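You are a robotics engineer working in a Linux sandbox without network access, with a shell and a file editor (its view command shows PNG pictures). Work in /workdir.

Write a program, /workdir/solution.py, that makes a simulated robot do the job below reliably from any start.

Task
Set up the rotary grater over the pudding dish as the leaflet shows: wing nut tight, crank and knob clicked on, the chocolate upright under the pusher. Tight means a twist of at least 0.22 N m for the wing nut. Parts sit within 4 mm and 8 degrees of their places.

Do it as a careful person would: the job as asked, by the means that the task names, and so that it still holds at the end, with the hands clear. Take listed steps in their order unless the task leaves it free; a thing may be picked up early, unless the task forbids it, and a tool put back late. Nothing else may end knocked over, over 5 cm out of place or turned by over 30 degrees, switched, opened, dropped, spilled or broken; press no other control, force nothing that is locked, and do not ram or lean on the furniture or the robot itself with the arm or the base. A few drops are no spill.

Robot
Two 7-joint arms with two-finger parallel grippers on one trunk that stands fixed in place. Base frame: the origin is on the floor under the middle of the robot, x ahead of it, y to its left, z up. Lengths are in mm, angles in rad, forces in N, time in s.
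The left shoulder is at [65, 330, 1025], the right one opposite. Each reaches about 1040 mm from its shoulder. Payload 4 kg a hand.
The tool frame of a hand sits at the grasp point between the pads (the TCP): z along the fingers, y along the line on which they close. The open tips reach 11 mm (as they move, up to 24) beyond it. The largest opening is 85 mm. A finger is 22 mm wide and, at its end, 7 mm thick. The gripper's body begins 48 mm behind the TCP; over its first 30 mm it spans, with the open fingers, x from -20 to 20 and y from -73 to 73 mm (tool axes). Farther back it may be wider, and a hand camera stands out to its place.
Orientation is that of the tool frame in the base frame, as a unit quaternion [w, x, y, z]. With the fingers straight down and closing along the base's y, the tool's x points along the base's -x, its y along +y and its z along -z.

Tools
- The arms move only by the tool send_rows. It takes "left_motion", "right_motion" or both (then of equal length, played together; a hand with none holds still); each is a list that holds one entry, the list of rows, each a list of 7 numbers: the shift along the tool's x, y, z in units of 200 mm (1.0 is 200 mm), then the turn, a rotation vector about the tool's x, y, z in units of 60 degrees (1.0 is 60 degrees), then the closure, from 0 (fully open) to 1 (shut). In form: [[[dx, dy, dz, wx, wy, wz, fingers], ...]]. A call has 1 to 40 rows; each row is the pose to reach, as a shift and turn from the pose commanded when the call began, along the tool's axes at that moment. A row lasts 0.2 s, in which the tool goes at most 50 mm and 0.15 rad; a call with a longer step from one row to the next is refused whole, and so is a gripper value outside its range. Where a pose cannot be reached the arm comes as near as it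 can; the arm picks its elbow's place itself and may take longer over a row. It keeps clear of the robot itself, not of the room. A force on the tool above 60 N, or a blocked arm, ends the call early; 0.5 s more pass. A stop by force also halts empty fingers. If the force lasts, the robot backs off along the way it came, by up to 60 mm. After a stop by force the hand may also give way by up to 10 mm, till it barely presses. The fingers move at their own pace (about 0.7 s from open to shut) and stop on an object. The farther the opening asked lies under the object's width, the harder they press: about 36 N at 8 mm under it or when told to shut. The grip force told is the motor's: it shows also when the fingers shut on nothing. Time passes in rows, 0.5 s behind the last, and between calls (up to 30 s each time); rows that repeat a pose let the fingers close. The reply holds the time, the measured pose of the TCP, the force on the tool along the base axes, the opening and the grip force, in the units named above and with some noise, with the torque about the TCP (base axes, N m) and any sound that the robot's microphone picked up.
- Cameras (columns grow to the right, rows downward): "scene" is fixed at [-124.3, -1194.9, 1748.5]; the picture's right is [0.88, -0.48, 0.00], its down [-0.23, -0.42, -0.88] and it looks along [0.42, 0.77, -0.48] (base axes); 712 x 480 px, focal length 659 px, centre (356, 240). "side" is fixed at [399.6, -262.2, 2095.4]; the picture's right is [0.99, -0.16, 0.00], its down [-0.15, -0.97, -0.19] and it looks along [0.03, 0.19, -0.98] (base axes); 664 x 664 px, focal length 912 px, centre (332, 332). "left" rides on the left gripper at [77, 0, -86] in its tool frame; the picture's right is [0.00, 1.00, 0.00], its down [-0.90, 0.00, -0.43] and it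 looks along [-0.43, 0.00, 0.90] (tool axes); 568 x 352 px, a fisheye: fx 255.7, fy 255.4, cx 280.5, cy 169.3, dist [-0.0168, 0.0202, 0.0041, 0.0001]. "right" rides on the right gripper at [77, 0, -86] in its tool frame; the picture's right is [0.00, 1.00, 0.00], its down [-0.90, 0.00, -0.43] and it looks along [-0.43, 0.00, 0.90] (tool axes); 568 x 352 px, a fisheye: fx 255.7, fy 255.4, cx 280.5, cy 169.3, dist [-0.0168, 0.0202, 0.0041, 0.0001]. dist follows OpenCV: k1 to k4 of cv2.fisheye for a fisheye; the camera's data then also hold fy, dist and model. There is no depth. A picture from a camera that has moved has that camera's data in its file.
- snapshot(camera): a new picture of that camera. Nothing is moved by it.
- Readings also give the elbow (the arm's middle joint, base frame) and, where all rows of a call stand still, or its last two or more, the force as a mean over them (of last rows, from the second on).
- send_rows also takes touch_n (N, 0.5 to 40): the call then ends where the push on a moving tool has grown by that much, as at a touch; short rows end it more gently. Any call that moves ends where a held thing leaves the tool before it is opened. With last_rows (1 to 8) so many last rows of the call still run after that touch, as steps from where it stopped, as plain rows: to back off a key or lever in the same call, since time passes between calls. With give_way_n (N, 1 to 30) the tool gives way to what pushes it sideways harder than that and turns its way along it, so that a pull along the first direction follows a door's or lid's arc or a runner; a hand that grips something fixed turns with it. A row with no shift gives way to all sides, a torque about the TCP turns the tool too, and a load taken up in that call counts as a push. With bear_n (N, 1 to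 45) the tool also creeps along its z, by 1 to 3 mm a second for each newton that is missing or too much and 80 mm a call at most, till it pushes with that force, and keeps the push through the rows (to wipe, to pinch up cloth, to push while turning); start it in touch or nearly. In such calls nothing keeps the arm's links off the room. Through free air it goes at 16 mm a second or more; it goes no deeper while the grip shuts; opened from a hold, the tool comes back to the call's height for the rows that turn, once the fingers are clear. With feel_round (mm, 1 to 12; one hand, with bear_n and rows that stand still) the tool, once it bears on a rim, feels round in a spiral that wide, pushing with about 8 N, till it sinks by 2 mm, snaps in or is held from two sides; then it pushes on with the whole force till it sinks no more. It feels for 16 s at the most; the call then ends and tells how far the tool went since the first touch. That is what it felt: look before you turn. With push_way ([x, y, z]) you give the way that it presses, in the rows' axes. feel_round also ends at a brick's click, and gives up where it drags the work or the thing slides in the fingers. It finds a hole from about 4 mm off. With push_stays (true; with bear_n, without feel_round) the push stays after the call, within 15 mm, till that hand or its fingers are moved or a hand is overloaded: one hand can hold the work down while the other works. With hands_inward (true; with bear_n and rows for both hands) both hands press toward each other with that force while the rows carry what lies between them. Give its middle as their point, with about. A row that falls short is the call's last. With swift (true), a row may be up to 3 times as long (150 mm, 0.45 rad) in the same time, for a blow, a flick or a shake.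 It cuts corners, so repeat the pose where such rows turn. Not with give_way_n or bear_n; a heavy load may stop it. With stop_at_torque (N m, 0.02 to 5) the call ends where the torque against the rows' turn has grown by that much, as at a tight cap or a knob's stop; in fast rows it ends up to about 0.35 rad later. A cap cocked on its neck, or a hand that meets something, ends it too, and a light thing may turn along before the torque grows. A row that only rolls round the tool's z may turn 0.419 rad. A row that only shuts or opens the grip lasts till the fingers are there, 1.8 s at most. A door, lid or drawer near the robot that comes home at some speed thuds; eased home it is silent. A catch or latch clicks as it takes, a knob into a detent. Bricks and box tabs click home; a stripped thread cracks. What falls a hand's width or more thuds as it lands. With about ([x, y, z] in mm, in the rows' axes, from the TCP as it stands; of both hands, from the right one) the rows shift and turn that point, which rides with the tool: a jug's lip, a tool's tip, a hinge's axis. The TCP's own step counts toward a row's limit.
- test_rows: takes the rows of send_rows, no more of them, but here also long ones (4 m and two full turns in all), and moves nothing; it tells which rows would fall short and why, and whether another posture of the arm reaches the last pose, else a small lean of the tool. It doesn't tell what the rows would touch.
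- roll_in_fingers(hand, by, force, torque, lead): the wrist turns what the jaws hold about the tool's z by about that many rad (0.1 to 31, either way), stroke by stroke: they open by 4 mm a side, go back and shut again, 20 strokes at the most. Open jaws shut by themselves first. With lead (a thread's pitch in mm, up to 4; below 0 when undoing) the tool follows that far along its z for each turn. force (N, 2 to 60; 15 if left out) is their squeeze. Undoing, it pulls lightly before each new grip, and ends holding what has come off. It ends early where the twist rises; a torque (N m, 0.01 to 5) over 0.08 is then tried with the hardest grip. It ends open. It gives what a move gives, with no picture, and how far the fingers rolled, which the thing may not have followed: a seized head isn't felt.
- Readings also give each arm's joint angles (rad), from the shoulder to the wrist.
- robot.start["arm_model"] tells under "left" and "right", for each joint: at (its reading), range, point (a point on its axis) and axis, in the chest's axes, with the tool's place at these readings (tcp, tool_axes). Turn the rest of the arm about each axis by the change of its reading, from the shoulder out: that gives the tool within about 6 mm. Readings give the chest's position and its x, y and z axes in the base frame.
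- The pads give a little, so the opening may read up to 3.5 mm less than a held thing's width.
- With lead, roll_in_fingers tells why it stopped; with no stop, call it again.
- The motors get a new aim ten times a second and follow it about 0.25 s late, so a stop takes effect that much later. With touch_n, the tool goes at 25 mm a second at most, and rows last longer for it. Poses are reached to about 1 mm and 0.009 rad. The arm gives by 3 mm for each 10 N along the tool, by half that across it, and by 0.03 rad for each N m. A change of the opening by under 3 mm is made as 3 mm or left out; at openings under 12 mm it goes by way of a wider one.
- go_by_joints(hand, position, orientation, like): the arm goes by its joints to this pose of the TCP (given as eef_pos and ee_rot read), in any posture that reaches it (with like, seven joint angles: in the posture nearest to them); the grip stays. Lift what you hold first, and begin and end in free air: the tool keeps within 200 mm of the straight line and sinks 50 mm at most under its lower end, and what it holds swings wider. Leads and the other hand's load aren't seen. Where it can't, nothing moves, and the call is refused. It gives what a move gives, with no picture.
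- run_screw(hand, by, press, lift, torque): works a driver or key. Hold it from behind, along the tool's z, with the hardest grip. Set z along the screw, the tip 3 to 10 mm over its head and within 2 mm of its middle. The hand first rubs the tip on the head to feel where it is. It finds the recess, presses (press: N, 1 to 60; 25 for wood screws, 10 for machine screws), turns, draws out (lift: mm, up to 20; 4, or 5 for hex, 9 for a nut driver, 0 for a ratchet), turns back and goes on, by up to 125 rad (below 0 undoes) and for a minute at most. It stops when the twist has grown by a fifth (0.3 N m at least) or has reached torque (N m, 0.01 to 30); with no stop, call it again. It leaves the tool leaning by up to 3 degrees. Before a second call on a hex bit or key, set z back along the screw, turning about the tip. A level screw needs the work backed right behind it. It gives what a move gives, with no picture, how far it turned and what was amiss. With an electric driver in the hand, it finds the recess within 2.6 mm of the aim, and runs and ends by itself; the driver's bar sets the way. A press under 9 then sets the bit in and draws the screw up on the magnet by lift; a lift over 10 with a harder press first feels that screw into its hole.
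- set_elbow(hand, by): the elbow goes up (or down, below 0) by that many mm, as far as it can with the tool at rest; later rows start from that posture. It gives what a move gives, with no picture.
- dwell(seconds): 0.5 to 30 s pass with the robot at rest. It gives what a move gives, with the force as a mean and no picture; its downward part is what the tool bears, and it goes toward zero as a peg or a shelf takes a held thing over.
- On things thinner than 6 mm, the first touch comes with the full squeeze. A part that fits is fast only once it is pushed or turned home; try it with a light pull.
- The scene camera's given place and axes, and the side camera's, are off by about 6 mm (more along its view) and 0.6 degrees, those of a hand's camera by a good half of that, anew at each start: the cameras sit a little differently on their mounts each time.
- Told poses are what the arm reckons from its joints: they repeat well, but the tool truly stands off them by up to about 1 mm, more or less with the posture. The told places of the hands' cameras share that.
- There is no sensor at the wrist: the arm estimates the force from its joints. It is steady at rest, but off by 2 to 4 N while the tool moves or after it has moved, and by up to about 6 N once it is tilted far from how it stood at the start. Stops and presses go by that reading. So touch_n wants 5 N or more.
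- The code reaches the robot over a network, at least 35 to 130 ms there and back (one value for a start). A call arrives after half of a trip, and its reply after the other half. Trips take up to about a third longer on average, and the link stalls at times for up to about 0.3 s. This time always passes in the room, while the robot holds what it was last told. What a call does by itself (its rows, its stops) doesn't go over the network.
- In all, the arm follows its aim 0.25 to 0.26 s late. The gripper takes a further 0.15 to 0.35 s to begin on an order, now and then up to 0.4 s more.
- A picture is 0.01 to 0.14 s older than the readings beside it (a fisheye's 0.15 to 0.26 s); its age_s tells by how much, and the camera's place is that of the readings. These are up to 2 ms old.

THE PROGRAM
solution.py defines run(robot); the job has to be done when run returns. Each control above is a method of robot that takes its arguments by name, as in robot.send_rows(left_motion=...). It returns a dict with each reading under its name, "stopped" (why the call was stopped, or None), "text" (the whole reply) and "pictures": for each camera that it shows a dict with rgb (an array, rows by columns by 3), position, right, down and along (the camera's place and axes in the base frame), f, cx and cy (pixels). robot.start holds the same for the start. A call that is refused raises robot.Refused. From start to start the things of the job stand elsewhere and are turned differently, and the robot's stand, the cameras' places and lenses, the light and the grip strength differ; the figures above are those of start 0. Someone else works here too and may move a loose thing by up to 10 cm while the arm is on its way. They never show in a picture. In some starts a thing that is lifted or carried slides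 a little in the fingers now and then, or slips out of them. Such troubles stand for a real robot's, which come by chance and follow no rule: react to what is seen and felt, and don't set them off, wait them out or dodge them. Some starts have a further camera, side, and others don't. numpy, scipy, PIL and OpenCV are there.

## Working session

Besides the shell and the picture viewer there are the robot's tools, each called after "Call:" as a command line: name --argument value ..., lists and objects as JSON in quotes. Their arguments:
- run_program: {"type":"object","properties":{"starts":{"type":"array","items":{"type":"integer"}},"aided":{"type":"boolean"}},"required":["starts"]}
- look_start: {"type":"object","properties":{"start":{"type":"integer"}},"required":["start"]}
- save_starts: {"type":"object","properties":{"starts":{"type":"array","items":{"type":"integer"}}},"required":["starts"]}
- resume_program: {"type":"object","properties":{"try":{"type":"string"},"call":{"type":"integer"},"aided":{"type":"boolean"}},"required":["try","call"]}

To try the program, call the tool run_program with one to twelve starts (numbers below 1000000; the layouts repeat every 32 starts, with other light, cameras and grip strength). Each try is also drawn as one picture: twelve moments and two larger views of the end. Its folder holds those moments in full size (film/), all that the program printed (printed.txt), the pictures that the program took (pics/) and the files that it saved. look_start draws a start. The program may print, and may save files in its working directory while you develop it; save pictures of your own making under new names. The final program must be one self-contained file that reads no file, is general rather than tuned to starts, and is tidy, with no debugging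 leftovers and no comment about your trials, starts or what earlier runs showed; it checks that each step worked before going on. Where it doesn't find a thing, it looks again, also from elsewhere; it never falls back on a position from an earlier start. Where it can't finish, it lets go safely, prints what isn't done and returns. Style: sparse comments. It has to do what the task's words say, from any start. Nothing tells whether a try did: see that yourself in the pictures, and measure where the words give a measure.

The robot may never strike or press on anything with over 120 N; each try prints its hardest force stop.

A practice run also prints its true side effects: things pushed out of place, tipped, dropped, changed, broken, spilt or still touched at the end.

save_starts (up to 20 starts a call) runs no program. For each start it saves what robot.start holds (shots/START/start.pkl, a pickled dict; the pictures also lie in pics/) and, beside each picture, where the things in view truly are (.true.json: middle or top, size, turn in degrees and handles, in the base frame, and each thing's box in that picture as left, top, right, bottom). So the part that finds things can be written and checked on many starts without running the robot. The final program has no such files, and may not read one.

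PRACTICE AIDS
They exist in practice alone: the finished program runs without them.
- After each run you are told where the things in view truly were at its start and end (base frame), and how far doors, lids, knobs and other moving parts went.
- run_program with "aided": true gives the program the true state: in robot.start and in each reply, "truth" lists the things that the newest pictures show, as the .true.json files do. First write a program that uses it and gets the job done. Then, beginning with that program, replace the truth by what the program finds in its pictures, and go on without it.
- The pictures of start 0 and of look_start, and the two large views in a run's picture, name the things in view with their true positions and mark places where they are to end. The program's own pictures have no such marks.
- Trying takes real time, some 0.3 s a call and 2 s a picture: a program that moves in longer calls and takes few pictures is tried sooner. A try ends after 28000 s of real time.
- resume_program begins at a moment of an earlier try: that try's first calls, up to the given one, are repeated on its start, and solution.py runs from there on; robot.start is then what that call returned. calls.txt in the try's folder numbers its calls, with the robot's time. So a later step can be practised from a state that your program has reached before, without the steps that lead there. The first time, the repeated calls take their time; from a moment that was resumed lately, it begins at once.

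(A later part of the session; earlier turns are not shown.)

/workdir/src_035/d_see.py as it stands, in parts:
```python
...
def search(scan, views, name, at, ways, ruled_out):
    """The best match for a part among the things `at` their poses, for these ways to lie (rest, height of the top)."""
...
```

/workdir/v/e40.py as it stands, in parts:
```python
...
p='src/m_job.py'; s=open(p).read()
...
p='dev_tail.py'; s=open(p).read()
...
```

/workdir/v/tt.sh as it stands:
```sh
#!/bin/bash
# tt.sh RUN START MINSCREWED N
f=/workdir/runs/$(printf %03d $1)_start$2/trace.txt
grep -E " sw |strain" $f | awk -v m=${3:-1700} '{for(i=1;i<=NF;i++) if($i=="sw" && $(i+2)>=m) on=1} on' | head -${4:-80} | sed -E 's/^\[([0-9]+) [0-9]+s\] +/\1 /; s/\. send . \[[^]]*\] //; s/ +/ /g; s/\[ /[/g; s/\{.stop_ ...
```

```bash
cd /workdir && v/tt.sh 37 30 1800 75; echo; v/tt.sh 37 45 1000 70
```

```text
196 F [-0.6 -0.6 -1.4] Mz 0.13 sw 20 1870 n-157.0 op 46.4 
197 F [1.2 1.5 0.8] Mz 0.23 sw 20 1870 n-157.0 op 16.0 
198 F [-3.6 -0.7 -1. ] Mz -0.22 sw -58 1870 n141.0 op 15.2 D 
199 F [-0.1 1.1 -2.4] Mz -0.21 sw -58 1870 n141.0 op 46.1 
199 strain 0.04 idle -0.22
200 F [0.3 0.8 -1.6] Mz 0.23 sw 58 1937 n141.0 op 46.1 
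201 F [-2.3 1.3 0.2] Mz 0.21 sw 58 1937 n141.0 op 33.9 
202 F [-2.2 0.5 0.4] Mz 0.4 sw 52 1937 n134.0 op 33.9 D 
203 F [0. -0.8 1.1] Mz 0.18 sw 52 1937 n134.0 op 46.4 
203 strain 0.19 idle 0.19
204 F [-1. -1.1 0. ] Mz 0.14 sw 58 1939 n134.0 op 46.4 
205 F [-2.3 -0.2 -0.8] Mz 0.26 sw 59 1939 n134.0 op 33.9 
206 F [-2.2 1.1 -0.3] Mz 0.25 sw 52 1939 n127.0 op 33.9 D 
207 F [-2.4 0.8 -0.4] Mz 0.1 sw 47 1939 n121.0 op 33.9 D 
208 F [-4.8 -0.8 -0.4] Mz 0.24 sw 40 1939 n115.0 op 33.9 D 
209 F [-1.8 -1.3 -0.1] Mz 0.37 sw 34 1939 n109.0 op 33.6 D 
210 F [0.8 -0.5 -0.1] Mz 0.19 sw 34 1939 n109.0 op 46.4 
210 strain 0.17 idle 0.2
211 F [-1. -0.5 -2.1] Mz 0.17 sw 58 1959 n109.0 op 46.4 
212 F [-3.3 -2. -1.1] Mz 0.15 sw 58 1959 n77.0 op 14.7 
213 F [-3. -1.6 1.4] Mz 0.23 sw 47 1959 n66.0 op 14.7 D 
214 F [-4.5 -1.5 1.1] Mz 0.26 sw 34 1959 n54.0 op 15.2 D 
215 F [-5.9 -4.6 0.2] Mz 0.2 sw 23 1959 n43.0 op 15.2 D 
216 F [-3.4 -3.9 -0.5] Mz 0.31 sw 12 1959 n32.0 op 15.2 D 
217 F [-2.6 -3.9 0.4] Mz 0.19 sw 0 1959 n19.0 op 15.2 D 
218 F [-4.1 -4. -1.4] Mz -0.09 sw -12 1959 n8.0 op 15.2 D 
219 F [-6.6 -4.1 -1.7] Mz -0.25 sw -23 1959 n-4.0 op 15.2 D 
220 F [-4.1 -3.9 -0.7] Mz 0.05 sw -35 1959 n-15.0 op 15.2 D 
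221 F [-5.7 -5. -0.1] Mz -0.11 sw -46 1959 n-27.0 op 15.2 D 
222 F [-2.2 -7.6 -1.2] Mz -0.36 sw -58 1959 n-38.0 op 15.2 D 
223 F [1.8 -0.6 -2. ] Mz -0.24 sw -58 1959 n-38.0 op 46.1 
223 strain -0.02 idle -0.25
224 F [-0.3 0.9 -0.6] Mz 0.18 sw 58 2117 n-38.0 op 46.1 
225 F [-2.8 1.9 -0.9] Mz 0.05 sw 58 2117 n-39.0 op 33.9 
226 F [-3.4 -1.3 -1.4] Mz 0.32 sw 52 2117 n-45.0 op 33.9 D 
227 F [-0.8 -2.2 -0.2] Mz 0.23 sw 52 2117 n-45.0 op 45.6 
227 strain 0.06 idle 0.24
228 F [-1.4 -1.3 0.6] Mz 0.12 sw 57 2119 n-45.0 op 45.6 
229 F [-3.2 -0.3 1.7] Mz 0.13 sw 58 2119 n-44.0 op 33.9 
230 F [-3.3 0. 0.8] Mz 0.31 sw 52 2119 n-51.0 op 33.9 D 
231 F [-2.1 0.9 0.6] Mz 0.31 sw 47 2119 n-57.0 op 33.9 D 
232 F [-4.9 1. -0.2] Mz 0.17 sw 40 2119 n-63.0 op 33.9 D 
233 F [-4.7 1. 0.9] Mz 0.23 sw 34 2119 n-70.0 op 33.9 D 
234 F [-0.6 0. -0.1] Mz 0.17 sw 34 2119 n-70.0 op 46.4 
234 strain 0.02 idle 0.17
235 F [-0.9 -0.9 0.4] Mz 0.14 sw 58 2139 n-70.0 op 46.4 
236 F [-4.7 -3.1 0.6] Mz 0.19 sw 58 2139 n-101.0 op 15.2 
237 F [-3.4 -3.4 3. ] Mz 0.4 sw 47 2139 n-112.0 op 15.2 D 
238 F [-2.4 -5.6 2.3] Mz 0.67 sw 35 2139 n-124.0 op 15.2 D 
239 F [2.1 -1.9 -1.3] Mz 0.61 sw 35 2139 n-124.0 op 46.1 
239 strain 0.07 idle 0.65
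240 F [1. 0.6 -1.9] Mz 0.19 sw 45 2204 n-124.0 op 46.1 
241 F [0. 2.8 -0.6] Mz 0.31 sw 47 2204 n-124.0 op 15.7 
242 F [-0.9 2.4 0.3] Mz 0.51 sw 35 2204 n-124.0 op 15.2 D 
243 F [-1.8 1.9 -0.4] Mz 0.53 sw 24 2204 n-134.0 op 15.2 D 
244 F [-3.2 1.3 -0.5] Mz 0.72 sw 12 2204 n-145.0 op 16.0 D 
245 F [-4.8 -1.1 -1.8] Mz 0.77 sw 0 2204 n-155.0 op 16.8 D 
246 F [-4.9 -2.7 -1.8] Mz 0.91 sw -12 2204 n-163.0 op 18.4 D 
247 F [-6.2 -1.3 -1.3] Mz 0.86 sw -23 2204 n-165.0 op 22.1 D 
248 F [-10.9 -0.4 0.5] Mz 0.69 sw -35 2204 n-166.0 op 24.0 D 
249 F [-14.1 3. -1.2] Mz 0.37 sw -47 2204 n-169.0 op 23.2 D 
250 F [-2. 0.5 0.8] Mz -0.11 sw -59 2204 n-167.0 op 0.0 D STOP 5 : the held thing left the tool
251 F [-0.4 0.6 -0.9] Mz -0.06 sw -59 2204 n-167.0 op 46.1 
251 strain -0.02 idle -0.06
252 F [-0.2 -0.7 0.2] Mz 0.18 sw 58 2298 n-167.0 op 46.1 
253 F [1.7 -4.6 0.4] Mz -0.3 sw 57 2298 n-167.0 op 19.5 
254 F [-5.9 -6.4 7.1] Mz -0.08 sw 46 2298 n-166.0 op 8.3 D 
255 F [-6.1 -5.2 6.7] Mz -0.15 sw 34 2298 n-166.0 op 6.7 D 
256 F [-3.4 -5.9 4.9] Mz -0.18 sw 22 2298 n-166.0 op 4.8 D 
257 F [-1.6 -6.4 4.9] Mz 0.32 sw 11 2298 n-166.0 op 4.5 D 
258 F [-1.2 -6.9 5.9] Mz 0.36 sw 0 2298 n-166.0 op 6.1 D 
259 F [-1.5 -7.1 5. ] Mz 0.28 sw -13 2298 n-166.0 op 7.7 D 
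260 F [-3.3 -6. 4.2] Mz 0.15 sw -23 2298 n-166.0 op 8.8 D 
261 F [-3.9 -5.4 5.5] Mz -0.11 sw -35 2298 n-166.0 op 9.1 D 
262 F [0. 1.7 -1.7] Mz -0.23 sw -46 2298 n-166.0 op 0.0 D STOP 4 : the held thing left the tool

203 F [3. 2.2 -0.7] Mz -0.02 sw 21 1089 n-153.0 op 46.5 
204 F [3.2 1.1 0. ] Mz -0.15 sw 21 1089 n-153.0 op 15.8 
205 F [0.5 -1.8 -0.3] Mz -0.24 sw -58 1089 n135.0 op 15.5 D 
206 F [-0.1 -1. -0.5] Mz -0.2 sw -58 1089 n135.0 op 46.5 
206 strain -0.04 idle -0.19
207 F [1.2 2.7 -1.4] Mz 0.08 sw 58 1157 n135.0 op 46.5 
208 F [0.8 2.5 -0.9] Mz -0.01 sw 58 1157 n135.0 op 34.0 
209 F [2.5 -3.9 0.2] Mz 0.0 sw -59 1157 n18.0 op 33.7 D 
210 F [0.9 -1.2 -0.7] Mz 0.05 sw -59 1157 n17.0 op 46.5 
210 strain -0.05 idle 0.05
211 F [1.4 0.7 -1.5] Mz -0.04 sw 20 1270 n17.0 op 46.5 
212 F [-0.8 0.5 -0.8] Mz -0.06 sw 21 1270 n17.0 op 15.8 
213 F [0.5 -4.1 -1. ] Mz -0.03 sw -59 1270 n-61.0 op 15.8 D 
214 F [1.4 -1.8 -1.1] Mz -0.09 sw -59 1270 n-61.0 op 45.9 
214 strain 0.08 idle -0.09
215 F [1.5 3.5 -0.4] Mz 0.1 sw 58 1338 n-61.0 op 45.9 
216 F [2. 3.7 0.5] Mz 0.14 sw 59 1338 n-102.0 op 14.9 
217 F [0.1 0.9 -0.5] Mz -0.29 sw 12 1338 n-148.0 op 14.9 D right hand out of reach, approached as far as the arm can: row 7 (row 7
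218 F [1.6 2.2 -0.2] Mz -0.18 sw 12 1338 n-148.0 op 45.9 
218 strain -0.1 idle -0.2
219 F [1.9 2.5 -1.6] Mz -0.17 sw 23 1447 n-148.0 op 45.9 
220 F [2.4 1.4 -1.4] Mz -0.2 sw 23 1447 n-148.0 op 15.5 
221 F [0.2 1.6 -0.5] Mz -0.24 sw 12 1447 n-149.0 op 15.2 D right hand out of reach, approached as far as the arm can: row 2 (row 2
222 F [1.6 3.3 -1.3] Mz -0.28 sw 12 1447 n-149.0 op 45.9 
222 strain 0.05 idle -0.31
223 F [0.6 2.5 -1.4] Mz -0.09 sw 23 1447 n-149.0 op 45.9 
224 F [0.6 2.1 -0.9] Mz -0.02 sw 23 1447 n-149.0 op 15.5 
225 F [-0.1 0.9 -1.7] Mz -0.31 sw 12 1447 n-150.0 op 15.2 D right hand out of reach, approached as far as the arm can: row 2 (row 
226 F [0.8 2.1 -1.7] Mz -0.27 sw 12 1447 n-150.0 op 45.9 
226 strain -0.03 idle -0.29
227 F [2.4 1.5 -1.1] Mz -0.04 sw 22 1448 n-150.0 op 45.9 
228 F [1.9 0.4 -1.4] Mz -0.13 sw 22 1448 n-150.0 op 15.5 
229 F [1.1 0. -0.7] Mz -0.13 sw 13 1448 n-155.0 op 15.5 D right hand out of reach, approached as far as the arm can: row 2 (row 2:
230 F [2.1 2.6 -0.6] Mz -0.2 sw 13 1448 n-155.0 op 46.5 
230 strain 0.1 idle -0.22
231 F [1.8 2.6 -1.3] Mz -0.15 sw 23 1448 n-155.0 op 46.5 
232 F [3. 0.2 -0.8] Mz -0.14 sw 24 1448 n-155.0 op 15.8 
233 F [1. 0.1 0.8] Mz -0.18 sw 13 1448 n-164.0 op 15.8 D right hand out of reach, approached as far as the arm can: row 2 (row 2: 
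234 F [2.6 3. -1.3] Mz -0.21 sw 13 1448 n-164.0 op 45.9 
234 strain 0.06 idle -0.24
235 F [1.5 1.9 -0.7] Mz 0.06 sw 24 1448 n-164.0 op 45.9 
236 F [1.5 2. 0. ] Mz 0.06 sw 24 1448 n-164.0 op 15.5 
237 F [0.4 -0.4 -0.2] Mz -0.01 sw 13 1448 n-176.0 op 15.5 D right hand out of reach, approached as far as the arm can: row 2 (row 
238 F [2.6 1.3 -1.2] Mz -0.04 sw 13 1448 n-176.0 op 45.5 
238 strain 0.04 idle -0.05
239 F [1.1 2.3 -1. ] Mz 0.04 sw 23 1448 n-176.0 op 45.5 
240 F [0.8 1.6 -0.2] Mz 0.02 sw 24 1448 n-176.0 op 14.9 
241 F [1. -0.9 -1.4] Mz -0.22 sw 13 1448 n173.0 op 14.9 D right hand out of reach, approached as far as the arm can: row 2 (row 2:
242 F [0.6 1.3 -2.3] Mz -0.21 sw 13 1448 n173.0 op 45.9 
242 strain 0.02 idle -0.22
243 F [0.8 1.4 -1.4] Mz -0.17 sw 24 1448 n173.0 op 45.9 
244 F [-1.2 1.4 1.6] Mz -0.07 sw 23 1448 n-176.0 op 14.9 
245 F [-1.1 1.7 2.1] Mz -0.14 sw 13 1448 n172.0 op 15.2 D right hand out of reach, approached as far as the arm can: row 2 (row 2:
246 F [1.4 2.7 -1.3] Mz -0.12 sw 12 1448 n172.0 op 45.9 
246 strain -0.02 idle -0.14
247 F [1.1 2.1 -0.9] Mz -0.01 sw 24 1448 n172.0 op 45.9 
248 F [1.6 2.5 -0.3] Mz 0.17 sw 24 1448 n-177.0 op 14.9 
249 F [0.1 0.1 -0.1] Mz -0.09 sw 13 1448 n173.0 op 15.2 D right hand out of reach, approached as far as the arm can: row 2 (row 2:
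250 F [1.8 1.4 0. ] Mz 0.0 sw 13 1448 n173.0 op 45.9 
250 strain -0.08 idle -0.01
251 F [1.9 2.7 -1.3] Mz -0.08 sw 24 1448 n173.0 op 45.9 
252 F [1.6 2.4 0.4] Mz -0.09 sw 24 1448 n-175.0 op 14.9 
253 F [0.8 0.7 0.2] Mz 0.0 sw 13 1448 n173.0 op 15.2 D right hand out of reach, approached as far as the arm can: row 2 (row 2: th
254 F [1.5 2.7 -0.9] Mz -0.03 sw 13 1448 n173.0 op 45.9 
254 strain 0.05 idle -0.05
255 F [0.8 2.1 -0.6] Mz 0.01 sw 24 1448 n173.0 op 45.9 
256 F [1.3 0.8 0.1] Mz -0.12 sw 25 1448 n-176.0 op 14.9 
257 F [-0.6 -0.1 -1.5] Mz -0.14 sw 13 1448 n174.0 op 15.2 D right hand out of reach, approached as far as the arm can: row 2 (row 
258 F [0.8 1.9 -2.6] Mz -0.14 sw 14 1448 n174.0 op 45.9 
258 strain 0.02 idle -0.16
```

```bash
cd /workdir && v/tt.sh 37 24 1950 90; echo
```

```text
235 F [0.7 -0.6 2.1] Mz 0.19 sw 58 2072 n142.0 op 46.1 
236 F [-1. 2.4 2.3] Mz 0.09 sw 58 2072 n142.0 op 34.0 
237 F [-0.8 1. 2.3] Mz 0.43 sw 53 2072 n136.0 op 34.0 D 
238 F [-0.1 0.9 0.8] Mz 0.11 sw 52 2072 n136.0 op 45.6 
238 strain 0.31 idle 0.1
239 F [-0.7 0.6 0. ] Mz 0.04 sw 58 2074 n136.0 op 45.6 
240 F [-2.4 2.7 -1. ] Mz 0.09 sw 59 2074 n135.0 op 34.0 
241 F [-3.8 2.5 2.2] Mz 0.06 sw 53 2074 n128.0 op 34.0 D 
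242 F [-0.2 2. 1.6] Mz 0.34 sw 46 2074 n121.0 op 33.7 D 
243 F [1.8 2.8 1.7] Mz 0.31 sw 40 2074 n115.0 op 33.7 D 
244 F [-0.7 2.7 0.5] Mz 0.13 sw 34 2074 n108.0 op 33.7 D 
245 F [1.1 0.4 1. ] Mz 0.18 sw 34 2074 n108.0 op 46.4 
245 strain -0.08 idle 0.18
246 F [-0.4 0.4 0.6] Mz 0.05 sw 58 2095 n108.0 op 46.4 
247 F [-2. 1.9 2.5] Mz 0.13 sw 58 2095 n79.0 op 15.1 
248 F [-3.4 4.1 3.4] Mz -0.16 sw 47 2095 n67.0 op 14.8 D 
249 F [-1.5 0.8 4. ] Mz 0.08 sw 35 2095 n55.0 op 15.1 D 
250 F [-2.8 1.7 3.2] Mz -0.04 sw 24 2095 n45.0 op 15.1 D 
251 F [-3.9 -0.3 1.6] Mz 0.06 sw 12 2095 n33.0 op 15.1 D 
252 F [-1.5 -0.4 4.8] Mz -0.02 sw 0 2095 n22.0 op 15.1 D 
253 F [-2. -0.5 0.8] Mz 0.32 sw -11 2095 n11.0 op 15.1 D 
254 F [-2.5 -2.8 0. ] Mz 0.38 sw -23 2095 n-1.0 op 15.6 D 
255 F [-1.8 -2.4 1.3] Mz 0.37 sw -35 2095 n-12.0 op 15.6 D 
256 F [-1.6 -3.2 2.8] Mz 0.26 sw -46 2095 n-22.0 op 16.0 D 
257 F [-1.6 -2.2 1.4] Mz 0.48 sw -58 2095 n-33.0 op 16.8 D 
258 F [1. 0.9 -0.2] Mz -0.28 sw -56 2095 n-33.0 op 46.4 
258 strain 0.81 idle -0.3
259 F [0.8 1.3 -0.1] Mz -0.28 sw -54 2250 n-33.0 op 46.4 
260 F [-0.6 2.3 -0.4] Mz -0.42 sw -51 2250 n-33.0 op 15.1 
261 F [0. 0.5 -0.4] Mz 0.05 sw -57 2250 n-34.0 op 15.6 D STOP 3 : the torque grew by the amount asked
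262 F [1.3 1.7 -0.5] Mz -0.31 sw -57 2250 n-34.0 op 46.4 
262 strain 0.38 idle -0.33
263 F [-1.7 -0.8 -0.7] Mz 0.01 sw 58 2250 n-34.0 op 46.4 
264 F [-2.9 0.8 1.1] Mz 0.08 sw 58 2250 n-34.0 op 34.0 
265 F [-1.8 3.2 0.2] Mz 0.45 sw 53 2250 n-34.0 op 34.0 D 
266 F [0.6 0.1 -0.1] Mz 0.13 sw 52 2250 n-34.0 op 46.1 
266 strain 0.28 idle 0.13
267 F [0.3 -0.8 0.8] Mz 0.14 sw 58 2252 n-34.0 op 46.1 
268 F [-4. -0.7 2.7] Mz 0.37 sw 59 2252 n-34.0 op 34.0 
269 F [-3.5 2.5 3. ] Mz 0.31 sw 53 2252 n-34.0 op 34.0 D 
270 F [-1.1 4.8 1.8] Mz 0.41 sw 46 2252 n-34.0 op 34.0 D 
271 F [0.5 3.9 1.2] Mz 0.2 sw 40 2252 n-34.0 op 33.7 D 
272 F [-1.5 2.9 0.6] Mz 0.37 sw 34 2252 n-34.0 op 32.8 D 
273 F [0.1 -0.3 0.3] Mz 0.17 sw 34 2252 n-34.0 op 46.4 
273 strain 0.16 idle 0.17
274 F [-0.2 1.6 1. ] Mz 0.05 sw 58 2272 n-34.0 op 46.4 
275 F [-3.2 2. 3.1] Mz 0.18 sw 59 2272 n-34.0 op 34.0 
276 F [-3.3 2.3 3.4] Mz 0.36 sw 53 2272 n-34.0 op 34.0 D 
277 F [-1.2 5.2 1.2] Mz 0.4 sw 46 2272 n-34.0 op 34.0 D 
278 F [-3.1 3.8 1. ] Mz 0.23 sw 40 2272 n-34.0 op 33.7 D 
279 F [-2.3 2.5 -0.3] Mz 0.07 sw 34 2272 n-34.0 op 32.8 D 
280 F [0. -0.5 0.1] Mz 0.16 sw 34 2272 n-34.0 op 46.4 
280 strain -0.13 idle 0.17
281 F [-0.8 2.2 1.6] Mz -0.02 sw 57 2291 n-34.0 op 46.4 
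282 F [-4.1 1.6 2.7] Mz 0.25 sw 58 2291 n-34.0 op 34.0 
283 F [-3.5 1.1 2.8] Mz 0.52 sw 53 2291 n-34.0 op 34.0 D 
284 F [-4.5 2.8 -0.4] Mz 0.13 sw 46 2291 n-34.0 op 34.0 D 
285 F [-0.3 2.6 -0.2] Mz 0.21 sw 40 2291 n-34.0 op 33.7 D 
286 F [-2.4 3.5 0.3] Mz -0.08 sw 34 2291 n-34.0 op 32.8 D 
287 F [0.4 -1.5 1.7] Mz 0.21 sw 34 2291 n-34.0 op 46.1 
287 strain -0.35 idle 0.23
288 F [0.3 2. -0.1] Mz 0.16 sw 58 2291 n-34.0 op 46.4 
289 F [-4.2 1.2 1. ] Mz 0.16 sw 59 2291 n-34.0 op 34.0 
290 F [-5.3 1. 2. ] Mz 0.46 sw 53 2291 n-34.0 op 34.0 D 
291 F [-3.8 6. 0.4] Mz 0.28 sw 46 2291 n-34.0 op 34.0 D 
292 F [-1.3 8.9 1. ] Mz 0.04 sw 40 2291 n-34.0 op 33.7 D 
293 F [3.6 6.9 -0.2] Mz 0.26 sw 34 2291 n-34.0 op 32.5 D 
294 F [0.6 0.1 0.5] Mz 0.07 sw 33 2291 n-34.0 op 46.1 
294 strain 0.14 idle 0.07
295 F [-0.6 2.8 -0.3] Mz -0.02 sw 58 2292 n-33.0 op 46.1 
296 F [-3. -0.9 -0.4] Mz 0.23 sw 59 2292 n-33.0 op 34.0 
297 F [-3.5 4.1 -0.5] Mz 0.27 sw 53 2292 n-34.0 op 34.0 D 
298 F [-0.4 4.6 -0.3] Mz 0.32 sw 46 2292 n-34.0 op 34.0 D 
299 F [-0.2 4.3 1.1] Mz 0.22 sw 40 2292 n-33.0 op 33.7 D 
300 F [-2.5 3. -0.2] Mz 0.2 sw 34 2292 n-33.0 op 32.8 D 
301 F [1.4 -0.3 0.3] Mz 0.24 sw 34 2292 n-33.0 op 46.4 
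301 strain -0.08 idle 0.25
302 F [-0.3 1.5 1.7] Mz 0.09 sw 57 2292 n-33.0 op 46.4 
303 F [-5.1 1.4 1.6] Mz 0.3 sw 59 2292 n-33.0 op 34.0 
304 F [-3.4 4.5 1. ] Mz 0.31 sw 54 2292 n-33.0 op 34.0 D 
305 F [-0.6 5.2 0.2] Mz 0.55 sw 46 2292 n-33.0 op 34.0 D 
306 F [-0.8 8. 0.6] Mz 0.14 sw 40 2292 n-33.0 op 33.7 D 
307 F [-1. 6.2 1.9] Mz 0.02 sw 33 2292 n-33.0 op 32.5 D 
308 F [1.1 1.2 1.6] Mz 0.03 sw 33 2292 n-33.0 op 46.1 
308 strain -0.06 idle 0.02
309 F [-1.4 -0.1 3.3] Mz 0.07 sw 58 2293 n-33.0 op 46.1 
310 F [-3.6 3.2 3.5] Mz 0.05 sw 59 2293 n-33.0 op 34.0 
311 F [-3.1 4.4 0.6] Mz 0.4 sw 53 2293 n-33.0 op 34.0 D 
312 F [-0.9 4.8 0.2] Mz 0.19 sw 46 2293 n-33.0 op 34.0 D 
313 F [-3.2 2.7 0.1] Mz 0.22 sw 40 2293 n-33.0 op 33.7 D 
```

```bash
cd /workdir && grep -m2 "out of reach" runs/037_start45/trace.txt | cut -c1-520; cat src/g_arm.py; cat > v/pry.py <<'E'
import glob,re,sys,numpy as np
allfree=[]
for f in sorted(glob.glob('runs/03[67]_start*/trace.txt')):
    P=[]
    for l in open(f):
        m=re.search(r'send (.) \[(.*?)\] F \[(.*?)\] Mz (\S+) sw (\S+) (\S+) nut \[\((\S+), (\S+)\)\] op (\S+)(.*)',l)
        if m: P.append((float(m[4]),int(m[5]),float(m[7]),float(m[9]),'stop_at_torque' in m[10]))
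    if not P: continue
    P=np.array(P); d=-((np.diff(P[:,2])+180)%360-180); tot=np.r_[0,np.cumsum(d)]
    hub=(P[:,4]>0)&(P[:,3]<25)&(P[:,3]>12)
    free=P[hub&(tot<2160),3]
    print(f[5:16],'free n',len(free),free.min(),np.median(free),free.max(),'|',' '.join(f'{t-2160:.0f}:{p[3]}({p[0]:.1f})' for t,p in zip(tot[hub&(tot>=2160)][:12],P[hub&(tot>=2160)][:12])))
E
./py v/pry.py
```

```text
[217 485s]      . send r [445.6 -14.4 959.7] F [ 0.1  0.9 -0.5] Mz -0.29 sw 12 1338 nut [(-148.0, 944.0)] op 14.9 {'stop_at_torque': 0.9} right hand out of reach, approached as far as the arm can: row 7 (row 7: the arm would meet the robot's body; short by 1.0 mm and 0.14 rad) q [1.908, 0.62, 1.393, 2.124, 2.258, -0.34, -2.943]
[221 491s]      . send r [445.2 -14.4 959.5] F [ 0.2  1.6 -0.5] Mz -0.24 sw 12 1447 nut [(-149.0, 944.0)] op 15.2 {'stop_at_torque': 0.9} right hand out of reach, approached as far as the arm can: row 2 (row 2: the arm would meet the robot's body; short by 1.0 mm and 0.07 rad) q [1.915, 0.628, 1.403, 2.131, 2.215, -0.342, -2.896]


# ---------------------------------------------------------------- the arms

class Trouble(Exception):
    """A step went wrong and can be tried again."""


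class Lost(Exception):
    """The job can't be finished."""


def between(A, B, s):
    return pose(A[:3, 3] + s * (B[:3, 3] - A[:3, 3]), A[:3, :3] @ rot(s * rotvec(inv(A) @ B)))


class Arm:
    def __init__(self, cell, side):
        self.cell, self.side = cell, side
        self.chain = Chain(cell.reply["arm_model"][side], vec(*cell.reply["chest position"]))
        self.mount = np.eye(4)
        self.closure = float(np.clip(1 - self.opening / 85, 0, 1))
        self.holds = self.held = self.width = None

    def read(self, key):
        return np.array(self.cell.reply[f"{self.side}_{key}"], float)

    T = property(lambda self: read_pose(self.cell.reply, self.side))
    q = property(lambda self: self.read("joint angles"))
    force = property(lambda self: self.read("contact_force"))
    moment = property(lambda self: self.read("moment"))
    opening = property(lambda self: float(self.read("opening")))

    def rows(self, poses):
        steps = [inv(self.T) @ T for T in poses]
        return [[[*(D[:3, 3] / 200).tolist(), *(rotvec(D) / np.radians(60)).tolist(), self.closure] for D in steps]]

    def follow(self, poses, **options):
        """Through these poses, a row each; more rows where a step is too long for one."""
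        path = []
        for A, B in zip([self.T, *poses], poses):
            far, turned = gap(A, B)
            n = int(max(far / 45, turned / 8.2)) + 1
            path += [between(A, B, k / n) for k in range(1, n + 1)]
        reply = self.cell.call("send_rows", **{self.side + "_motion": self.rows(path[:40])}, **options)
        return reply if len(path) <= 40 or self.mishap(reply) else self.follow(path[40:], **options)

    def move(self, T, step=25, rest=1, **options):
        """Straight to T, `step` mm a row."""
        far, turned = gap(self.T, T)
        n = int(max(far / step, turned / 7)) + 1
        return self.follow([between(self.T, T, k / n) for k in range(1, n + 1)] + [T] * rest, **options)

    def slide(self, d, **options):
        return self.move(moved(self.T, d), **options)

    def go(self, T, **options):
        self.check(self.move(T, **options))

    def open_to(self, opening, T=None):
        self.closure = float(np.clip(1 - opening / 85, 0, 1))
        return self.follow([self.T if T is None else T] * 3)

    def hop(self, q, T=None, splits=2):
        """Through free air to the posture q."""
        T = self.chain.forward(q)[2][0] if T is None else T
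        try:
            reply = self.cell.call("go_by_joints", hand=self.side, position=T[:3, 3].tolist(), orientation=quaternion(T), like=q.tolist())
        except self.cell.robot.Refused:
            if splits:
                self.hop(self.q + 0.45 * (q - self.q), None, splits - 1)
                return self.hop(q, T, splits - 1)
            reply = self.move(T)
        self.check(reply)

    def mishap(self, reply):
        if self.holds and self.opening < self.width - 5:
            return f"the {self.holds} has slipped out of the fingers"
        if "out of reach" in reply["text"] or "leant on" in reply["text"]:
            return f"the {self.side} arm is hindered"
        return reply["stopped"]

    def check(self, reply):
        if self.mishap(reply):
            raise Trouble(self.mishap(reply))

    def view(self, reply):
        return View(reply["pictures"][self.side], self.mount, apply(self.T, hand_screen(self.opening)))

    def look(self):
        self.cell.call("dwell", seconds=0.5)
        return self.view(self.cell.robot.snapshot(camera=self.side))
036_start24 free n 19 14.8 15.1 16.0 | 10:15.1(-0.4) 21:15.1(-0.1) 32:15.1(-0.1)
036_start25 free n 12 14.9 15.5 15.9 | 2:15.9(0.2) 6:15.7(0.2) 7:14.9(0.1) 17:14.9(0.3) 28:15.1(0.3) 39:15.1(0.4) 49:15.1(0.8) 50:15.1(0.5)
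036_start27 free n 15 14.7 15.2 16.1 | 3:15.2(-0.1) 14:15.2(-0.4) 25:15.2(0.1) 35:15.2(-0.1)
036_start30 free n 44 14.7 15.2 16.0 | 0:15.2(0.1) 12:15.2(-0.1) 23:15.2(0.1)
036_start31 free n 14 14.8 15.35 16.1 | 9:15.1(0.3) 19:15.1(0.4) 30:15.1(0.2) 41:15.1(0.3) 51:15.1(0.9) 52:15.1(0.3)
036_start32 free n 17 14.8 15.2 15.9 | 7:15.2(0.3) 17:15.2(0.4) 28:15.2(0.5) 40:15.2(0.5) 50:15.2(0.5) 51:15.2(0.8)
036_start35 free n 12 14.7 15.399999999999999 16.1 | 47:15.2(0.2) 48:15.2(0.2)
036_start37 free n 16 14.7 16.0 16.0 | 1:15.1(-0.1) 12:15.1(0.0) 22:15.1(0.2)
036_start43 free n 21 14.8 14.8 15.6 | 60:15.6(0.2) 72:15.6(0.5) 73:15.6(0.3)
036_start52 free n 23 14.9 15.2 16.1 | 5:15.2(0.2) 17:15.2(0.3) 27:15.2(0.1) 38:15.2(0.4) 49:15.5(0.4) 51:15.5(0.1) 51:15.2(0.5)
036_start60 free n 16 14.9 15.35 16.1 | 0:14.9(0.1) 11:14.9(0.1) 21:15.2(0.1)
036_start61 free n 15 14.8 15.7 16.0 | 5:14.8(0.4) 16:15.1(0.6) 26:15.1(0.7) 37:15.1(0.5)
037_start24 free n 23 14.8 15.1 16.0 | 0:15.1(-0.0) 12:15.1(0.1) 23:15.1(-0.0) 34:15.1(0.3) 46:15.6(0.4) 57:15.6(0.4) 67:16.0(0.3) 78:16.8(0.5) 79:15.6(0.1) 74:15.6(-0.3) 74:14.8(-0.4) 75:16.8(0.4)
037_start27 free n 23 14.7 15.2 16.1 | 1:15.2(0.0) 12:15.2(-0.1) 24:15.2(-0.1) 35:15.2(0.3) 45:15.2(0.1) 57:15.6(0.3) 66:16.3(0.7) 68:15.6(0.2)
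037_start30 free n 21 14.7 15.2 16.0 | 21:15.2(0.4) 33:15.2(0.7) 33:15.2(0.5) 43:15.2(0.5) 54:16.0(0.7) 64:16.8(0.8) 72:18.4(0.9) 74:22.1(0.9) 75:24.0(0.7) 78:23.2(0.4)
037_start31 free n 30 14.8 15.1 16.1 | 
037_start33 free n 23 14.8 15.2 15.9 | 2:14.8(-0.0) 14:15.2(-0.2) 25:15.2(-0.1) 36:15.2(0.3) 47:15.6(0.1) 58:15.6(0.6) 59:15.6(0.5)
037_start34 free n 21 14.9 15.1 15.9 | 35:15.7(0.1) 47:15.7(0.4) 50:15.7(0.4)
037_start36 free n 21 14.8 14.8 16.0 | 21:15.3(0.3) 32:15.3(0.3) 43:15.5(0.4) 54:15.5(0.5) 56:15.5(0.4) 56:15.3(0.3) 66:15.5(0.9) 67:15.5(0.6) 67:15.3(0.4) 76:16.8(1.0) 80:16.4(1.1)
037_start38 free n 22 14.9 15.1 15.9 | 21:15.1(0.5) 32:15.1(0.6) 42:15.7(0.8) 45:15.7(0.8)
037_start39 free n 21 14.7 15.3 15.9 | 21:15.3(0.3) 32:15.3(0.6) 42:15.6(0.8) 44:15.6(0.5)
037_start41 free n 22 14.9 15.1 15.9 | 21:15.1(0.3) 33:15.1(0.3) 43:15.7(0.2) 54:15.7(0.4) 56:15.7(0.4)
037_start45 free n 42 14.9 14.9 15.8 | 
037_start52 free n 21 14.9 15.2 16.1 | 21:15.2(0.4) 33:15.2(0.5) 43:15.5(0.6) 53:16.4(0.9) 55:16.1(0.6)
```

```bash
cd /workdir && cat src/f_room.py | sed -n 60,196p; cat src/i_cell.py
```

```text
    """Centres (per posture) and radii of the balls that cover an arm."""
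    elbow, wrist, T = chain.forward(Q)
    upper = [chain.shoulder + s * (elbow - chain.shoulder) for s in np.linspace(0.25, 1, 6)]
    fore = [elbow + s * (wrist - elbow) for s in np.linspace(0.17, 1, 6)]
    tool = np.einsum("nij,kj->nki", T[:, :3, :3], hand[:, :3]) + T[:, None, :3, 3]
    return np.concatenate([np.stack(upper + fore, 1), tool], 1), np.r_[[52] * 5, 68, 58, 48, 46, 46, 50, 58, hand[:, 3]]


def ball_gap(C, balls):
    return (cdist(C.reshape(-1, 3), balls[:, :3]) - balls[:, 3]).min(1).reshape(C.shape[:2])


class Space:
    """What an arm must keep clear of: furniture, the robot (balls) and the things on the counter (points)."""

    def __init__(self, chain, hand, room, balls, points):
        self.chain, self.hand, self.room = chain, hand, room
        self.balls, self.things = np.r_[TRUNK, balls], cKDTree(points)
        self.column = line_of_balls(chain.shoulder - 280 * EZ, chain.shoulder, 70, 6)

    def room_round(self, Q, count=None):
        """Free room round each ball of each posture; of the first `count` balls alone if given."""
        C, r = arm_balls(self.chain, Q, self.hand)
        C, r = C[:, :count], r[:count]
        free = np.minimum(self.things.query(C, distance_upper_bound=110)[0], ball_gap(C, self.balls) - 15)
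        free[:, 10:] = np.minimum(free[:, 10:], ball_gap(C[:, 10:], self.column))
        return np.minimum(np.minimum(free, room_gap(self.room, C)) - r, 50)

    def clearance(self, Q):
        return self.room_round(Q).min(1)

    def hand_room(self, poses, spare=0):
        """Free room round the hand and its load at each of these poses; the furniture may come `spare` mm nearer."""
        C = self.hand[:, :3] @ np.swapaxes(poses[..., :3, :3], -1, -2) + poses[..., None, :3, 3]
        return (np.minimum(self.things.query(C, distance_upper_bound=55)[0], room_gap(self.room, C) + spare) - self.hand[:, 3]).min(-1)

    def postures(self, T, count=None):
        """The postures that reach T, and how awkward each is."""
        Q = self.chain.inverse(T, np.arange(-130, 131, 10))
        Q = Q[(self.chain.slack(Q) > 0.07) & (Q[:, 3] > 0.3)]
        if not len(Q):
            return Q, np.zeros(0)
        free = self.room_round(Q, count)
        ok = (free[:, :12].min(1) > 12) & (free.min(1) > 3)
        Q, links = Q[ok], free[ok, :12].min(1)
        tight = np.c_[self.chain.slack(Q) / 0.4, (Q[:, 3] - 0.2) / 0.45, np.abs(Q[:, 5]) / 0.4, links / 50]
        return Q, 15 * (np.maximum(1 - tight, 0) ** 2).sum(1)

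    def link_room(self, T, now):
        """Free room round the arm's links when the tool has gone straight to T from the posture `now`."""
        Q = self.chain.inverse(T, np.arange(-160, 161, 5))
        Q = Q[self.chain.slack(Q) > 0] if len(Q) else Q
        far = np.linalg.norm(Q - now, axis=1)
        return self.room_round(Q[far.argmin()][None], 12).min() if len(Q) and far.min() < 1 else -20

    def elbow_room(self, now, poses):
        """How far the links stay from the furniture while the tool goes through these poses in rows."""
        C, r = arm_balls(self.chain, self.chain.drift(now, poses), self.hand)
        return (room_gap(self.room, C[:, :12]) - r[:12]).min()

    def thread(self, stages, now):
        """The easiest unbroken run of postures through the stages (postures, awkwardness), and its cost."""
        total, links = stages[0][1] + 0.7 * np.linalg.norm(stages[0][0] - now, axis=1), []
        for (before, _), (Q, cost) in zip(stages, stages[1:]):
            if not len(before) or not len(Q):
                return None, np.inf
            far = cdist(before, Q)
            options = total[:, None] + np.where(far < 1.0, 3 * far ** 2, np.inf)
            links.append(options.argmin(0))
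            total = options.min(0) + cost * 3 / len(stages)
        picks = [total.argmin()]
        for link in links[::-1]:
            picks.append(link[picks[-1]])
        return [Q[k] for (Q, _), k in zip(stages, picks[::-1])], total.min()

    def open_between(self, a, b, margin):
        Q = np.linspace(a, b, int((np.abs(b - a) * vec(1, 1, 0.8, 0.8, 0.5, 0.5, 0.3)).sum() / 0.04) + 2)
        return (self.clearance(Q) >= margin(Q)).all()

    def route(self, a, b):
        """Postures from a to b with free straight ways between them, or None."""
        ends, rng = self.clearance(np.array([a, b])), np.random.default_rng(0)
        for wanted in (20, 8):
            def margin(Q):
                return np.minimum(wanted, (ends - 2.5 + 25 * cdist(Q, [a, b]) ** 2).min(1))

            path = [a, b] if self.open_between(a, b, margin) else self.explore(a, b, margin, rng)
            if path:
                return self.shorten(path, margin, rng)
        return None

    def explore(self, a, b, margin, rng):
        trees = [([a], [-1]), ([b], [-1])]

        def grow(tree, goal, most):
            nodes, parents = tree
            k = int(np.linalg.norm(np.array(nodes) - goal, axis=1).argmin())
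            for _ in range(most):
                d = goal - nodes[k]
                last = np.linalg.norm(d) < 0.4
                q = goal if last else nodes[k] + 0.4 * unit(d)
                if not self.open_between(nodes[k], q, margin):
                    break
                nodes.append(q)
                parents.append(k)
                k = len(nodes) - 1
                if last:
                    return k, True
            return k, False

        def branch(tree, k):
            return [] if k < 0 else branch(tree, tree[1][k]) + [tree[0][k]]

        for n in range(900):
            s = rng.random()
            goal = a + s * (b - a) + rng.normal(size=7) * (0.3 + min(n, 300) / 400)
            goal = np.clip(goal, self.chain.limits[:, 0] + 0.1, self.chain.limits[:, 1] - 0.1)
            i, _ = grow(trees[n % 2], goal, 2)
            j, met = grow(trees[1 - n % 2], trees[n % 2][0][i], 30)
            if met:
                i, j = (i, j) if n % 2 == 0 else (j, i)
                return branch(trees[0], i) + branch(trees[1], j)[::-1][1:]
        return None

    def shorten(self, path, margin, rng):
        for _ in range(60):
            if len(path) < 3:
                break
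            i, j = np.sort(rng.choice(len(path) - 1, 2, replace=False))
            p, q = (path[k] + rng.random() * (path[k + 1] - path[k]) for k in (i, j))
            if self.open_between(p, q, margin):
                path = path[:i + 1] + [p, q] + path[j + 1:]
        short = [0]
        while short[-1] < len(path) - 1:
            i = short[-1]
            short.append(next(j for j in range(len(path) - 1, i, -1) if j == i + 1 or self.open_between(path[i], path[j], margin)))
        return [path[k] for k in short]


# ---------------------------------------------------------------- getting about

PARKED = {side: pose((150, 300 * s, 1150)) @ turn(EZ, 90 * s) @ DOWN for side, s in (("left", 1), ("right", -1))}


def aimed(spot, yaw, down, distance):
    """Tool pose whose camera looks at the spot along this heading, so many degrees below the level."""
    R = (turn(EZ, yaw + 180) @ DOWN @ turn(EY, 115.5 - down))[:3, :3]
    return pose(spot - R @ (vec(77, 0, -86) + distance * vec(-0.43, 0, 0.9)), R)


class Cell:
    """The robot, the furniture, and where the parts were last seen."""

    def __init__(self, robot):
        self.robot, self.reply = robot, robot.start
        self.right, self.left = self.arms = [Arm(self, side) for side in ("right", "left")]
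        self.at, self.loose = {}, set(SEATS)
        self.corner = self.room = None
        self.snapped, self.busy, self.setbacks = False, None, Counter()

    def call(self, name, **given):
        self.reply = getattr(self.robot, name)(**given)
        self.snapped |= "snap" in self.reply["text"].partition("heard")[2]
        for arm in self.arms:
            if arm.holds:
                self.at[arm.holds] = arm.T @ arm.held
        return self.reply

    @property
    def walls(self):
        return {name: planes for name, planes in self.room.items() if name != "counter"}

    def other(self, arm):
        return self.left if arm is self.right else self.right

    def over_counter(self, P, margin=0):
        P = P[..., :2] - self.corner
        return ((P > vec(-48, 0) + margin) & (P < vec(302, 525) - margin)).all(-1)

    def on_counter(self, x, y, z=0):
        return vec(*(self.corner + (x, y)), COUNTER + z)

    def obstacles(self):
        if not self.at:
            return np.array([self.on_counter(x, y, 130) for x in range(-40, 300, 15) for y in range(0, 525, 15)])
        return cloud({name: T for name, T in self.at.items() if name not in (self.right.holds, self.left.holds)})

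    def space(self, arm, points=None, hand=None, alone=False):
        other = self.other(arm)
        balls = line_of_balls(other.chain.shoulder - 280 * EZ, other.chain.shoulder, 70, 6)
        if not alone:
            C, r = arm_balls(other.chain, other.q, hand_balls(other.opening))
            balls = np.r_[np.c_[C[0], r], balls]
        if hand is None:
            hand = hand_balls(arm.opening, apply(arm.held, CLOUD[arm.holds]) if arm.holds else None)
        return Space(arm.chain, hand, self.room, balls, self.obstacles() if points is None else points)

    def travel(self, arm, T, posture=None):
        """Round all obstacles to the tool pose T."""
        space = self.space(arm)
        if posture is None:
            Q, cost = space.postures(T, 14)
            if not len(Q):
                raise Trouble(f"the {arm.side} arm can't reach its goal")
            posture = Q[(cost + 2 * np.linalg.norm(Q - arm.q, axis=1)).argmin()]
        space.room = self.room | {"counter": self.room["counter"] - vec(0, 0, 0, 40) * self.room["counter"][:, 2:3]}
        path = space.route(arm.q, posture)
        if path is None:
            raise Trouble(f"the {arm.side} arm finds no free way")
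        stops = [q for a, b in zip(path, path[1:]) for q in np.linspace(a, b, int(np.abs(b - a)[:6].max() / 0.8) + 2)[1:]]
        for q in stops[:-1]:
            arm.hop(q)
        arm.hop(posture, T)

    def parked(self, arm):
        return gap(arm.T, PARKED[arm.side])[0] < 10

    def park(self, arm):
        if not self.parked(arm):
            self.travel(arm, PARKED[arm.side])

    def withdraw(self, arm):
        """Out from among the things, by the straight ways that leave hand and arm most room."""
        points, space = self.obstacles(), self.space(arm)
        for _ in range(4):
            T = arm.T
            if space.hand_room(T) > 14 and T[2, 3] > COUNTER + 65 and space.link_room(T, arm.q) > 8:
                return

            def room(way):
                poses = [moved(T, d * way) for d in (4, 10, 20, 35)]
                close = sum(min(hand_clearance(A, round(arm.opening), points), 9) for A in poses)
                links = space.link_room(poses[-1], arm.q)
                return 2 * close + space.hand_room(poses[-1]) / 2 + 5 * way[2] + min(links, 25) / 2 + 6 * min(links - 10, 0)

            back, ahead = -T[:3, 2], unit(T[:3, 2] * vec(1, 1, 0))
            ways = [unit(way) for way in (back, EZ, back + EZ, back + T[:3, 0], back - T[:3, 0], EZ + ahead / 2, EZ - EY / 2)]
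            arm.move(moved(T, 35 * max(ways, key=room)), step=10, touch_n=15)

    def viewpoint(self, arm, spot, yaw, down, distance):
        """(cost, tool pose, posture) from which the arm sees the spot about as asked, with nothing in between."""
        space, options = self.space(arm), [(np.inf, None, None)]
        for turned, steeper, farther in product(range(-180, 180, 30), (0, -20, 20), (0, 50)):
            T = aimed(spot, yaw + turned, down + steeper, distance + farther)
            sight = spot + np.arange(45, 140, 10)[:, None] * unit((T @ EYE)[:3, 3] - spot)
            cost = abs(turned) / 8 + abs(steeper) / 4 + farther / 10
            cost += 30 * (distance < 200 and space.things.query(sight)[0].min() < 15)
            if cost < min(o[0] for o in options) and space.hand_room(T) > 15:
                Q, effort = space.postures(T)
                effort = cost + effort + np.linalg.norm(Q - arm.q, axis=1)
                options += [(c, T, q) for c, q in zip(effort, Q)]
        return min(options, key=lambda o: o[0])

    def look_at(self, arm, spot, yaw, down, distance):
        """A list with the picture, or an empty one if there is no place to take it from."""
        _, T, posture = self.viewpoint(arm, spot, yaw, down, distance)
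        if T is None:
            return []
        self.travel(arm, T, posture)
        return [arm.look()]

    def survey(self, arm, stops):
        self.park(self.other(arm))
        arm.open_to(85)
        return [view for x, y, yaw in stops for view in self.look_at(arm, self.on_counter(x, y), yaw, 85, 290)]

    def look_closely(self, spot, yaw=0, down=70):
        """As look_at, from near, with the arm that gets there more easily."""
        arm = min(self.arms, key=lambda a: self.viewpoint(a, spot, yaw, down, 170)[0] + 10 * self.parked(a))
        self.park(self.other(arm))
        arm.open_to(85)
        return self.look_at(arm, spot, yaw, down, 170)
```

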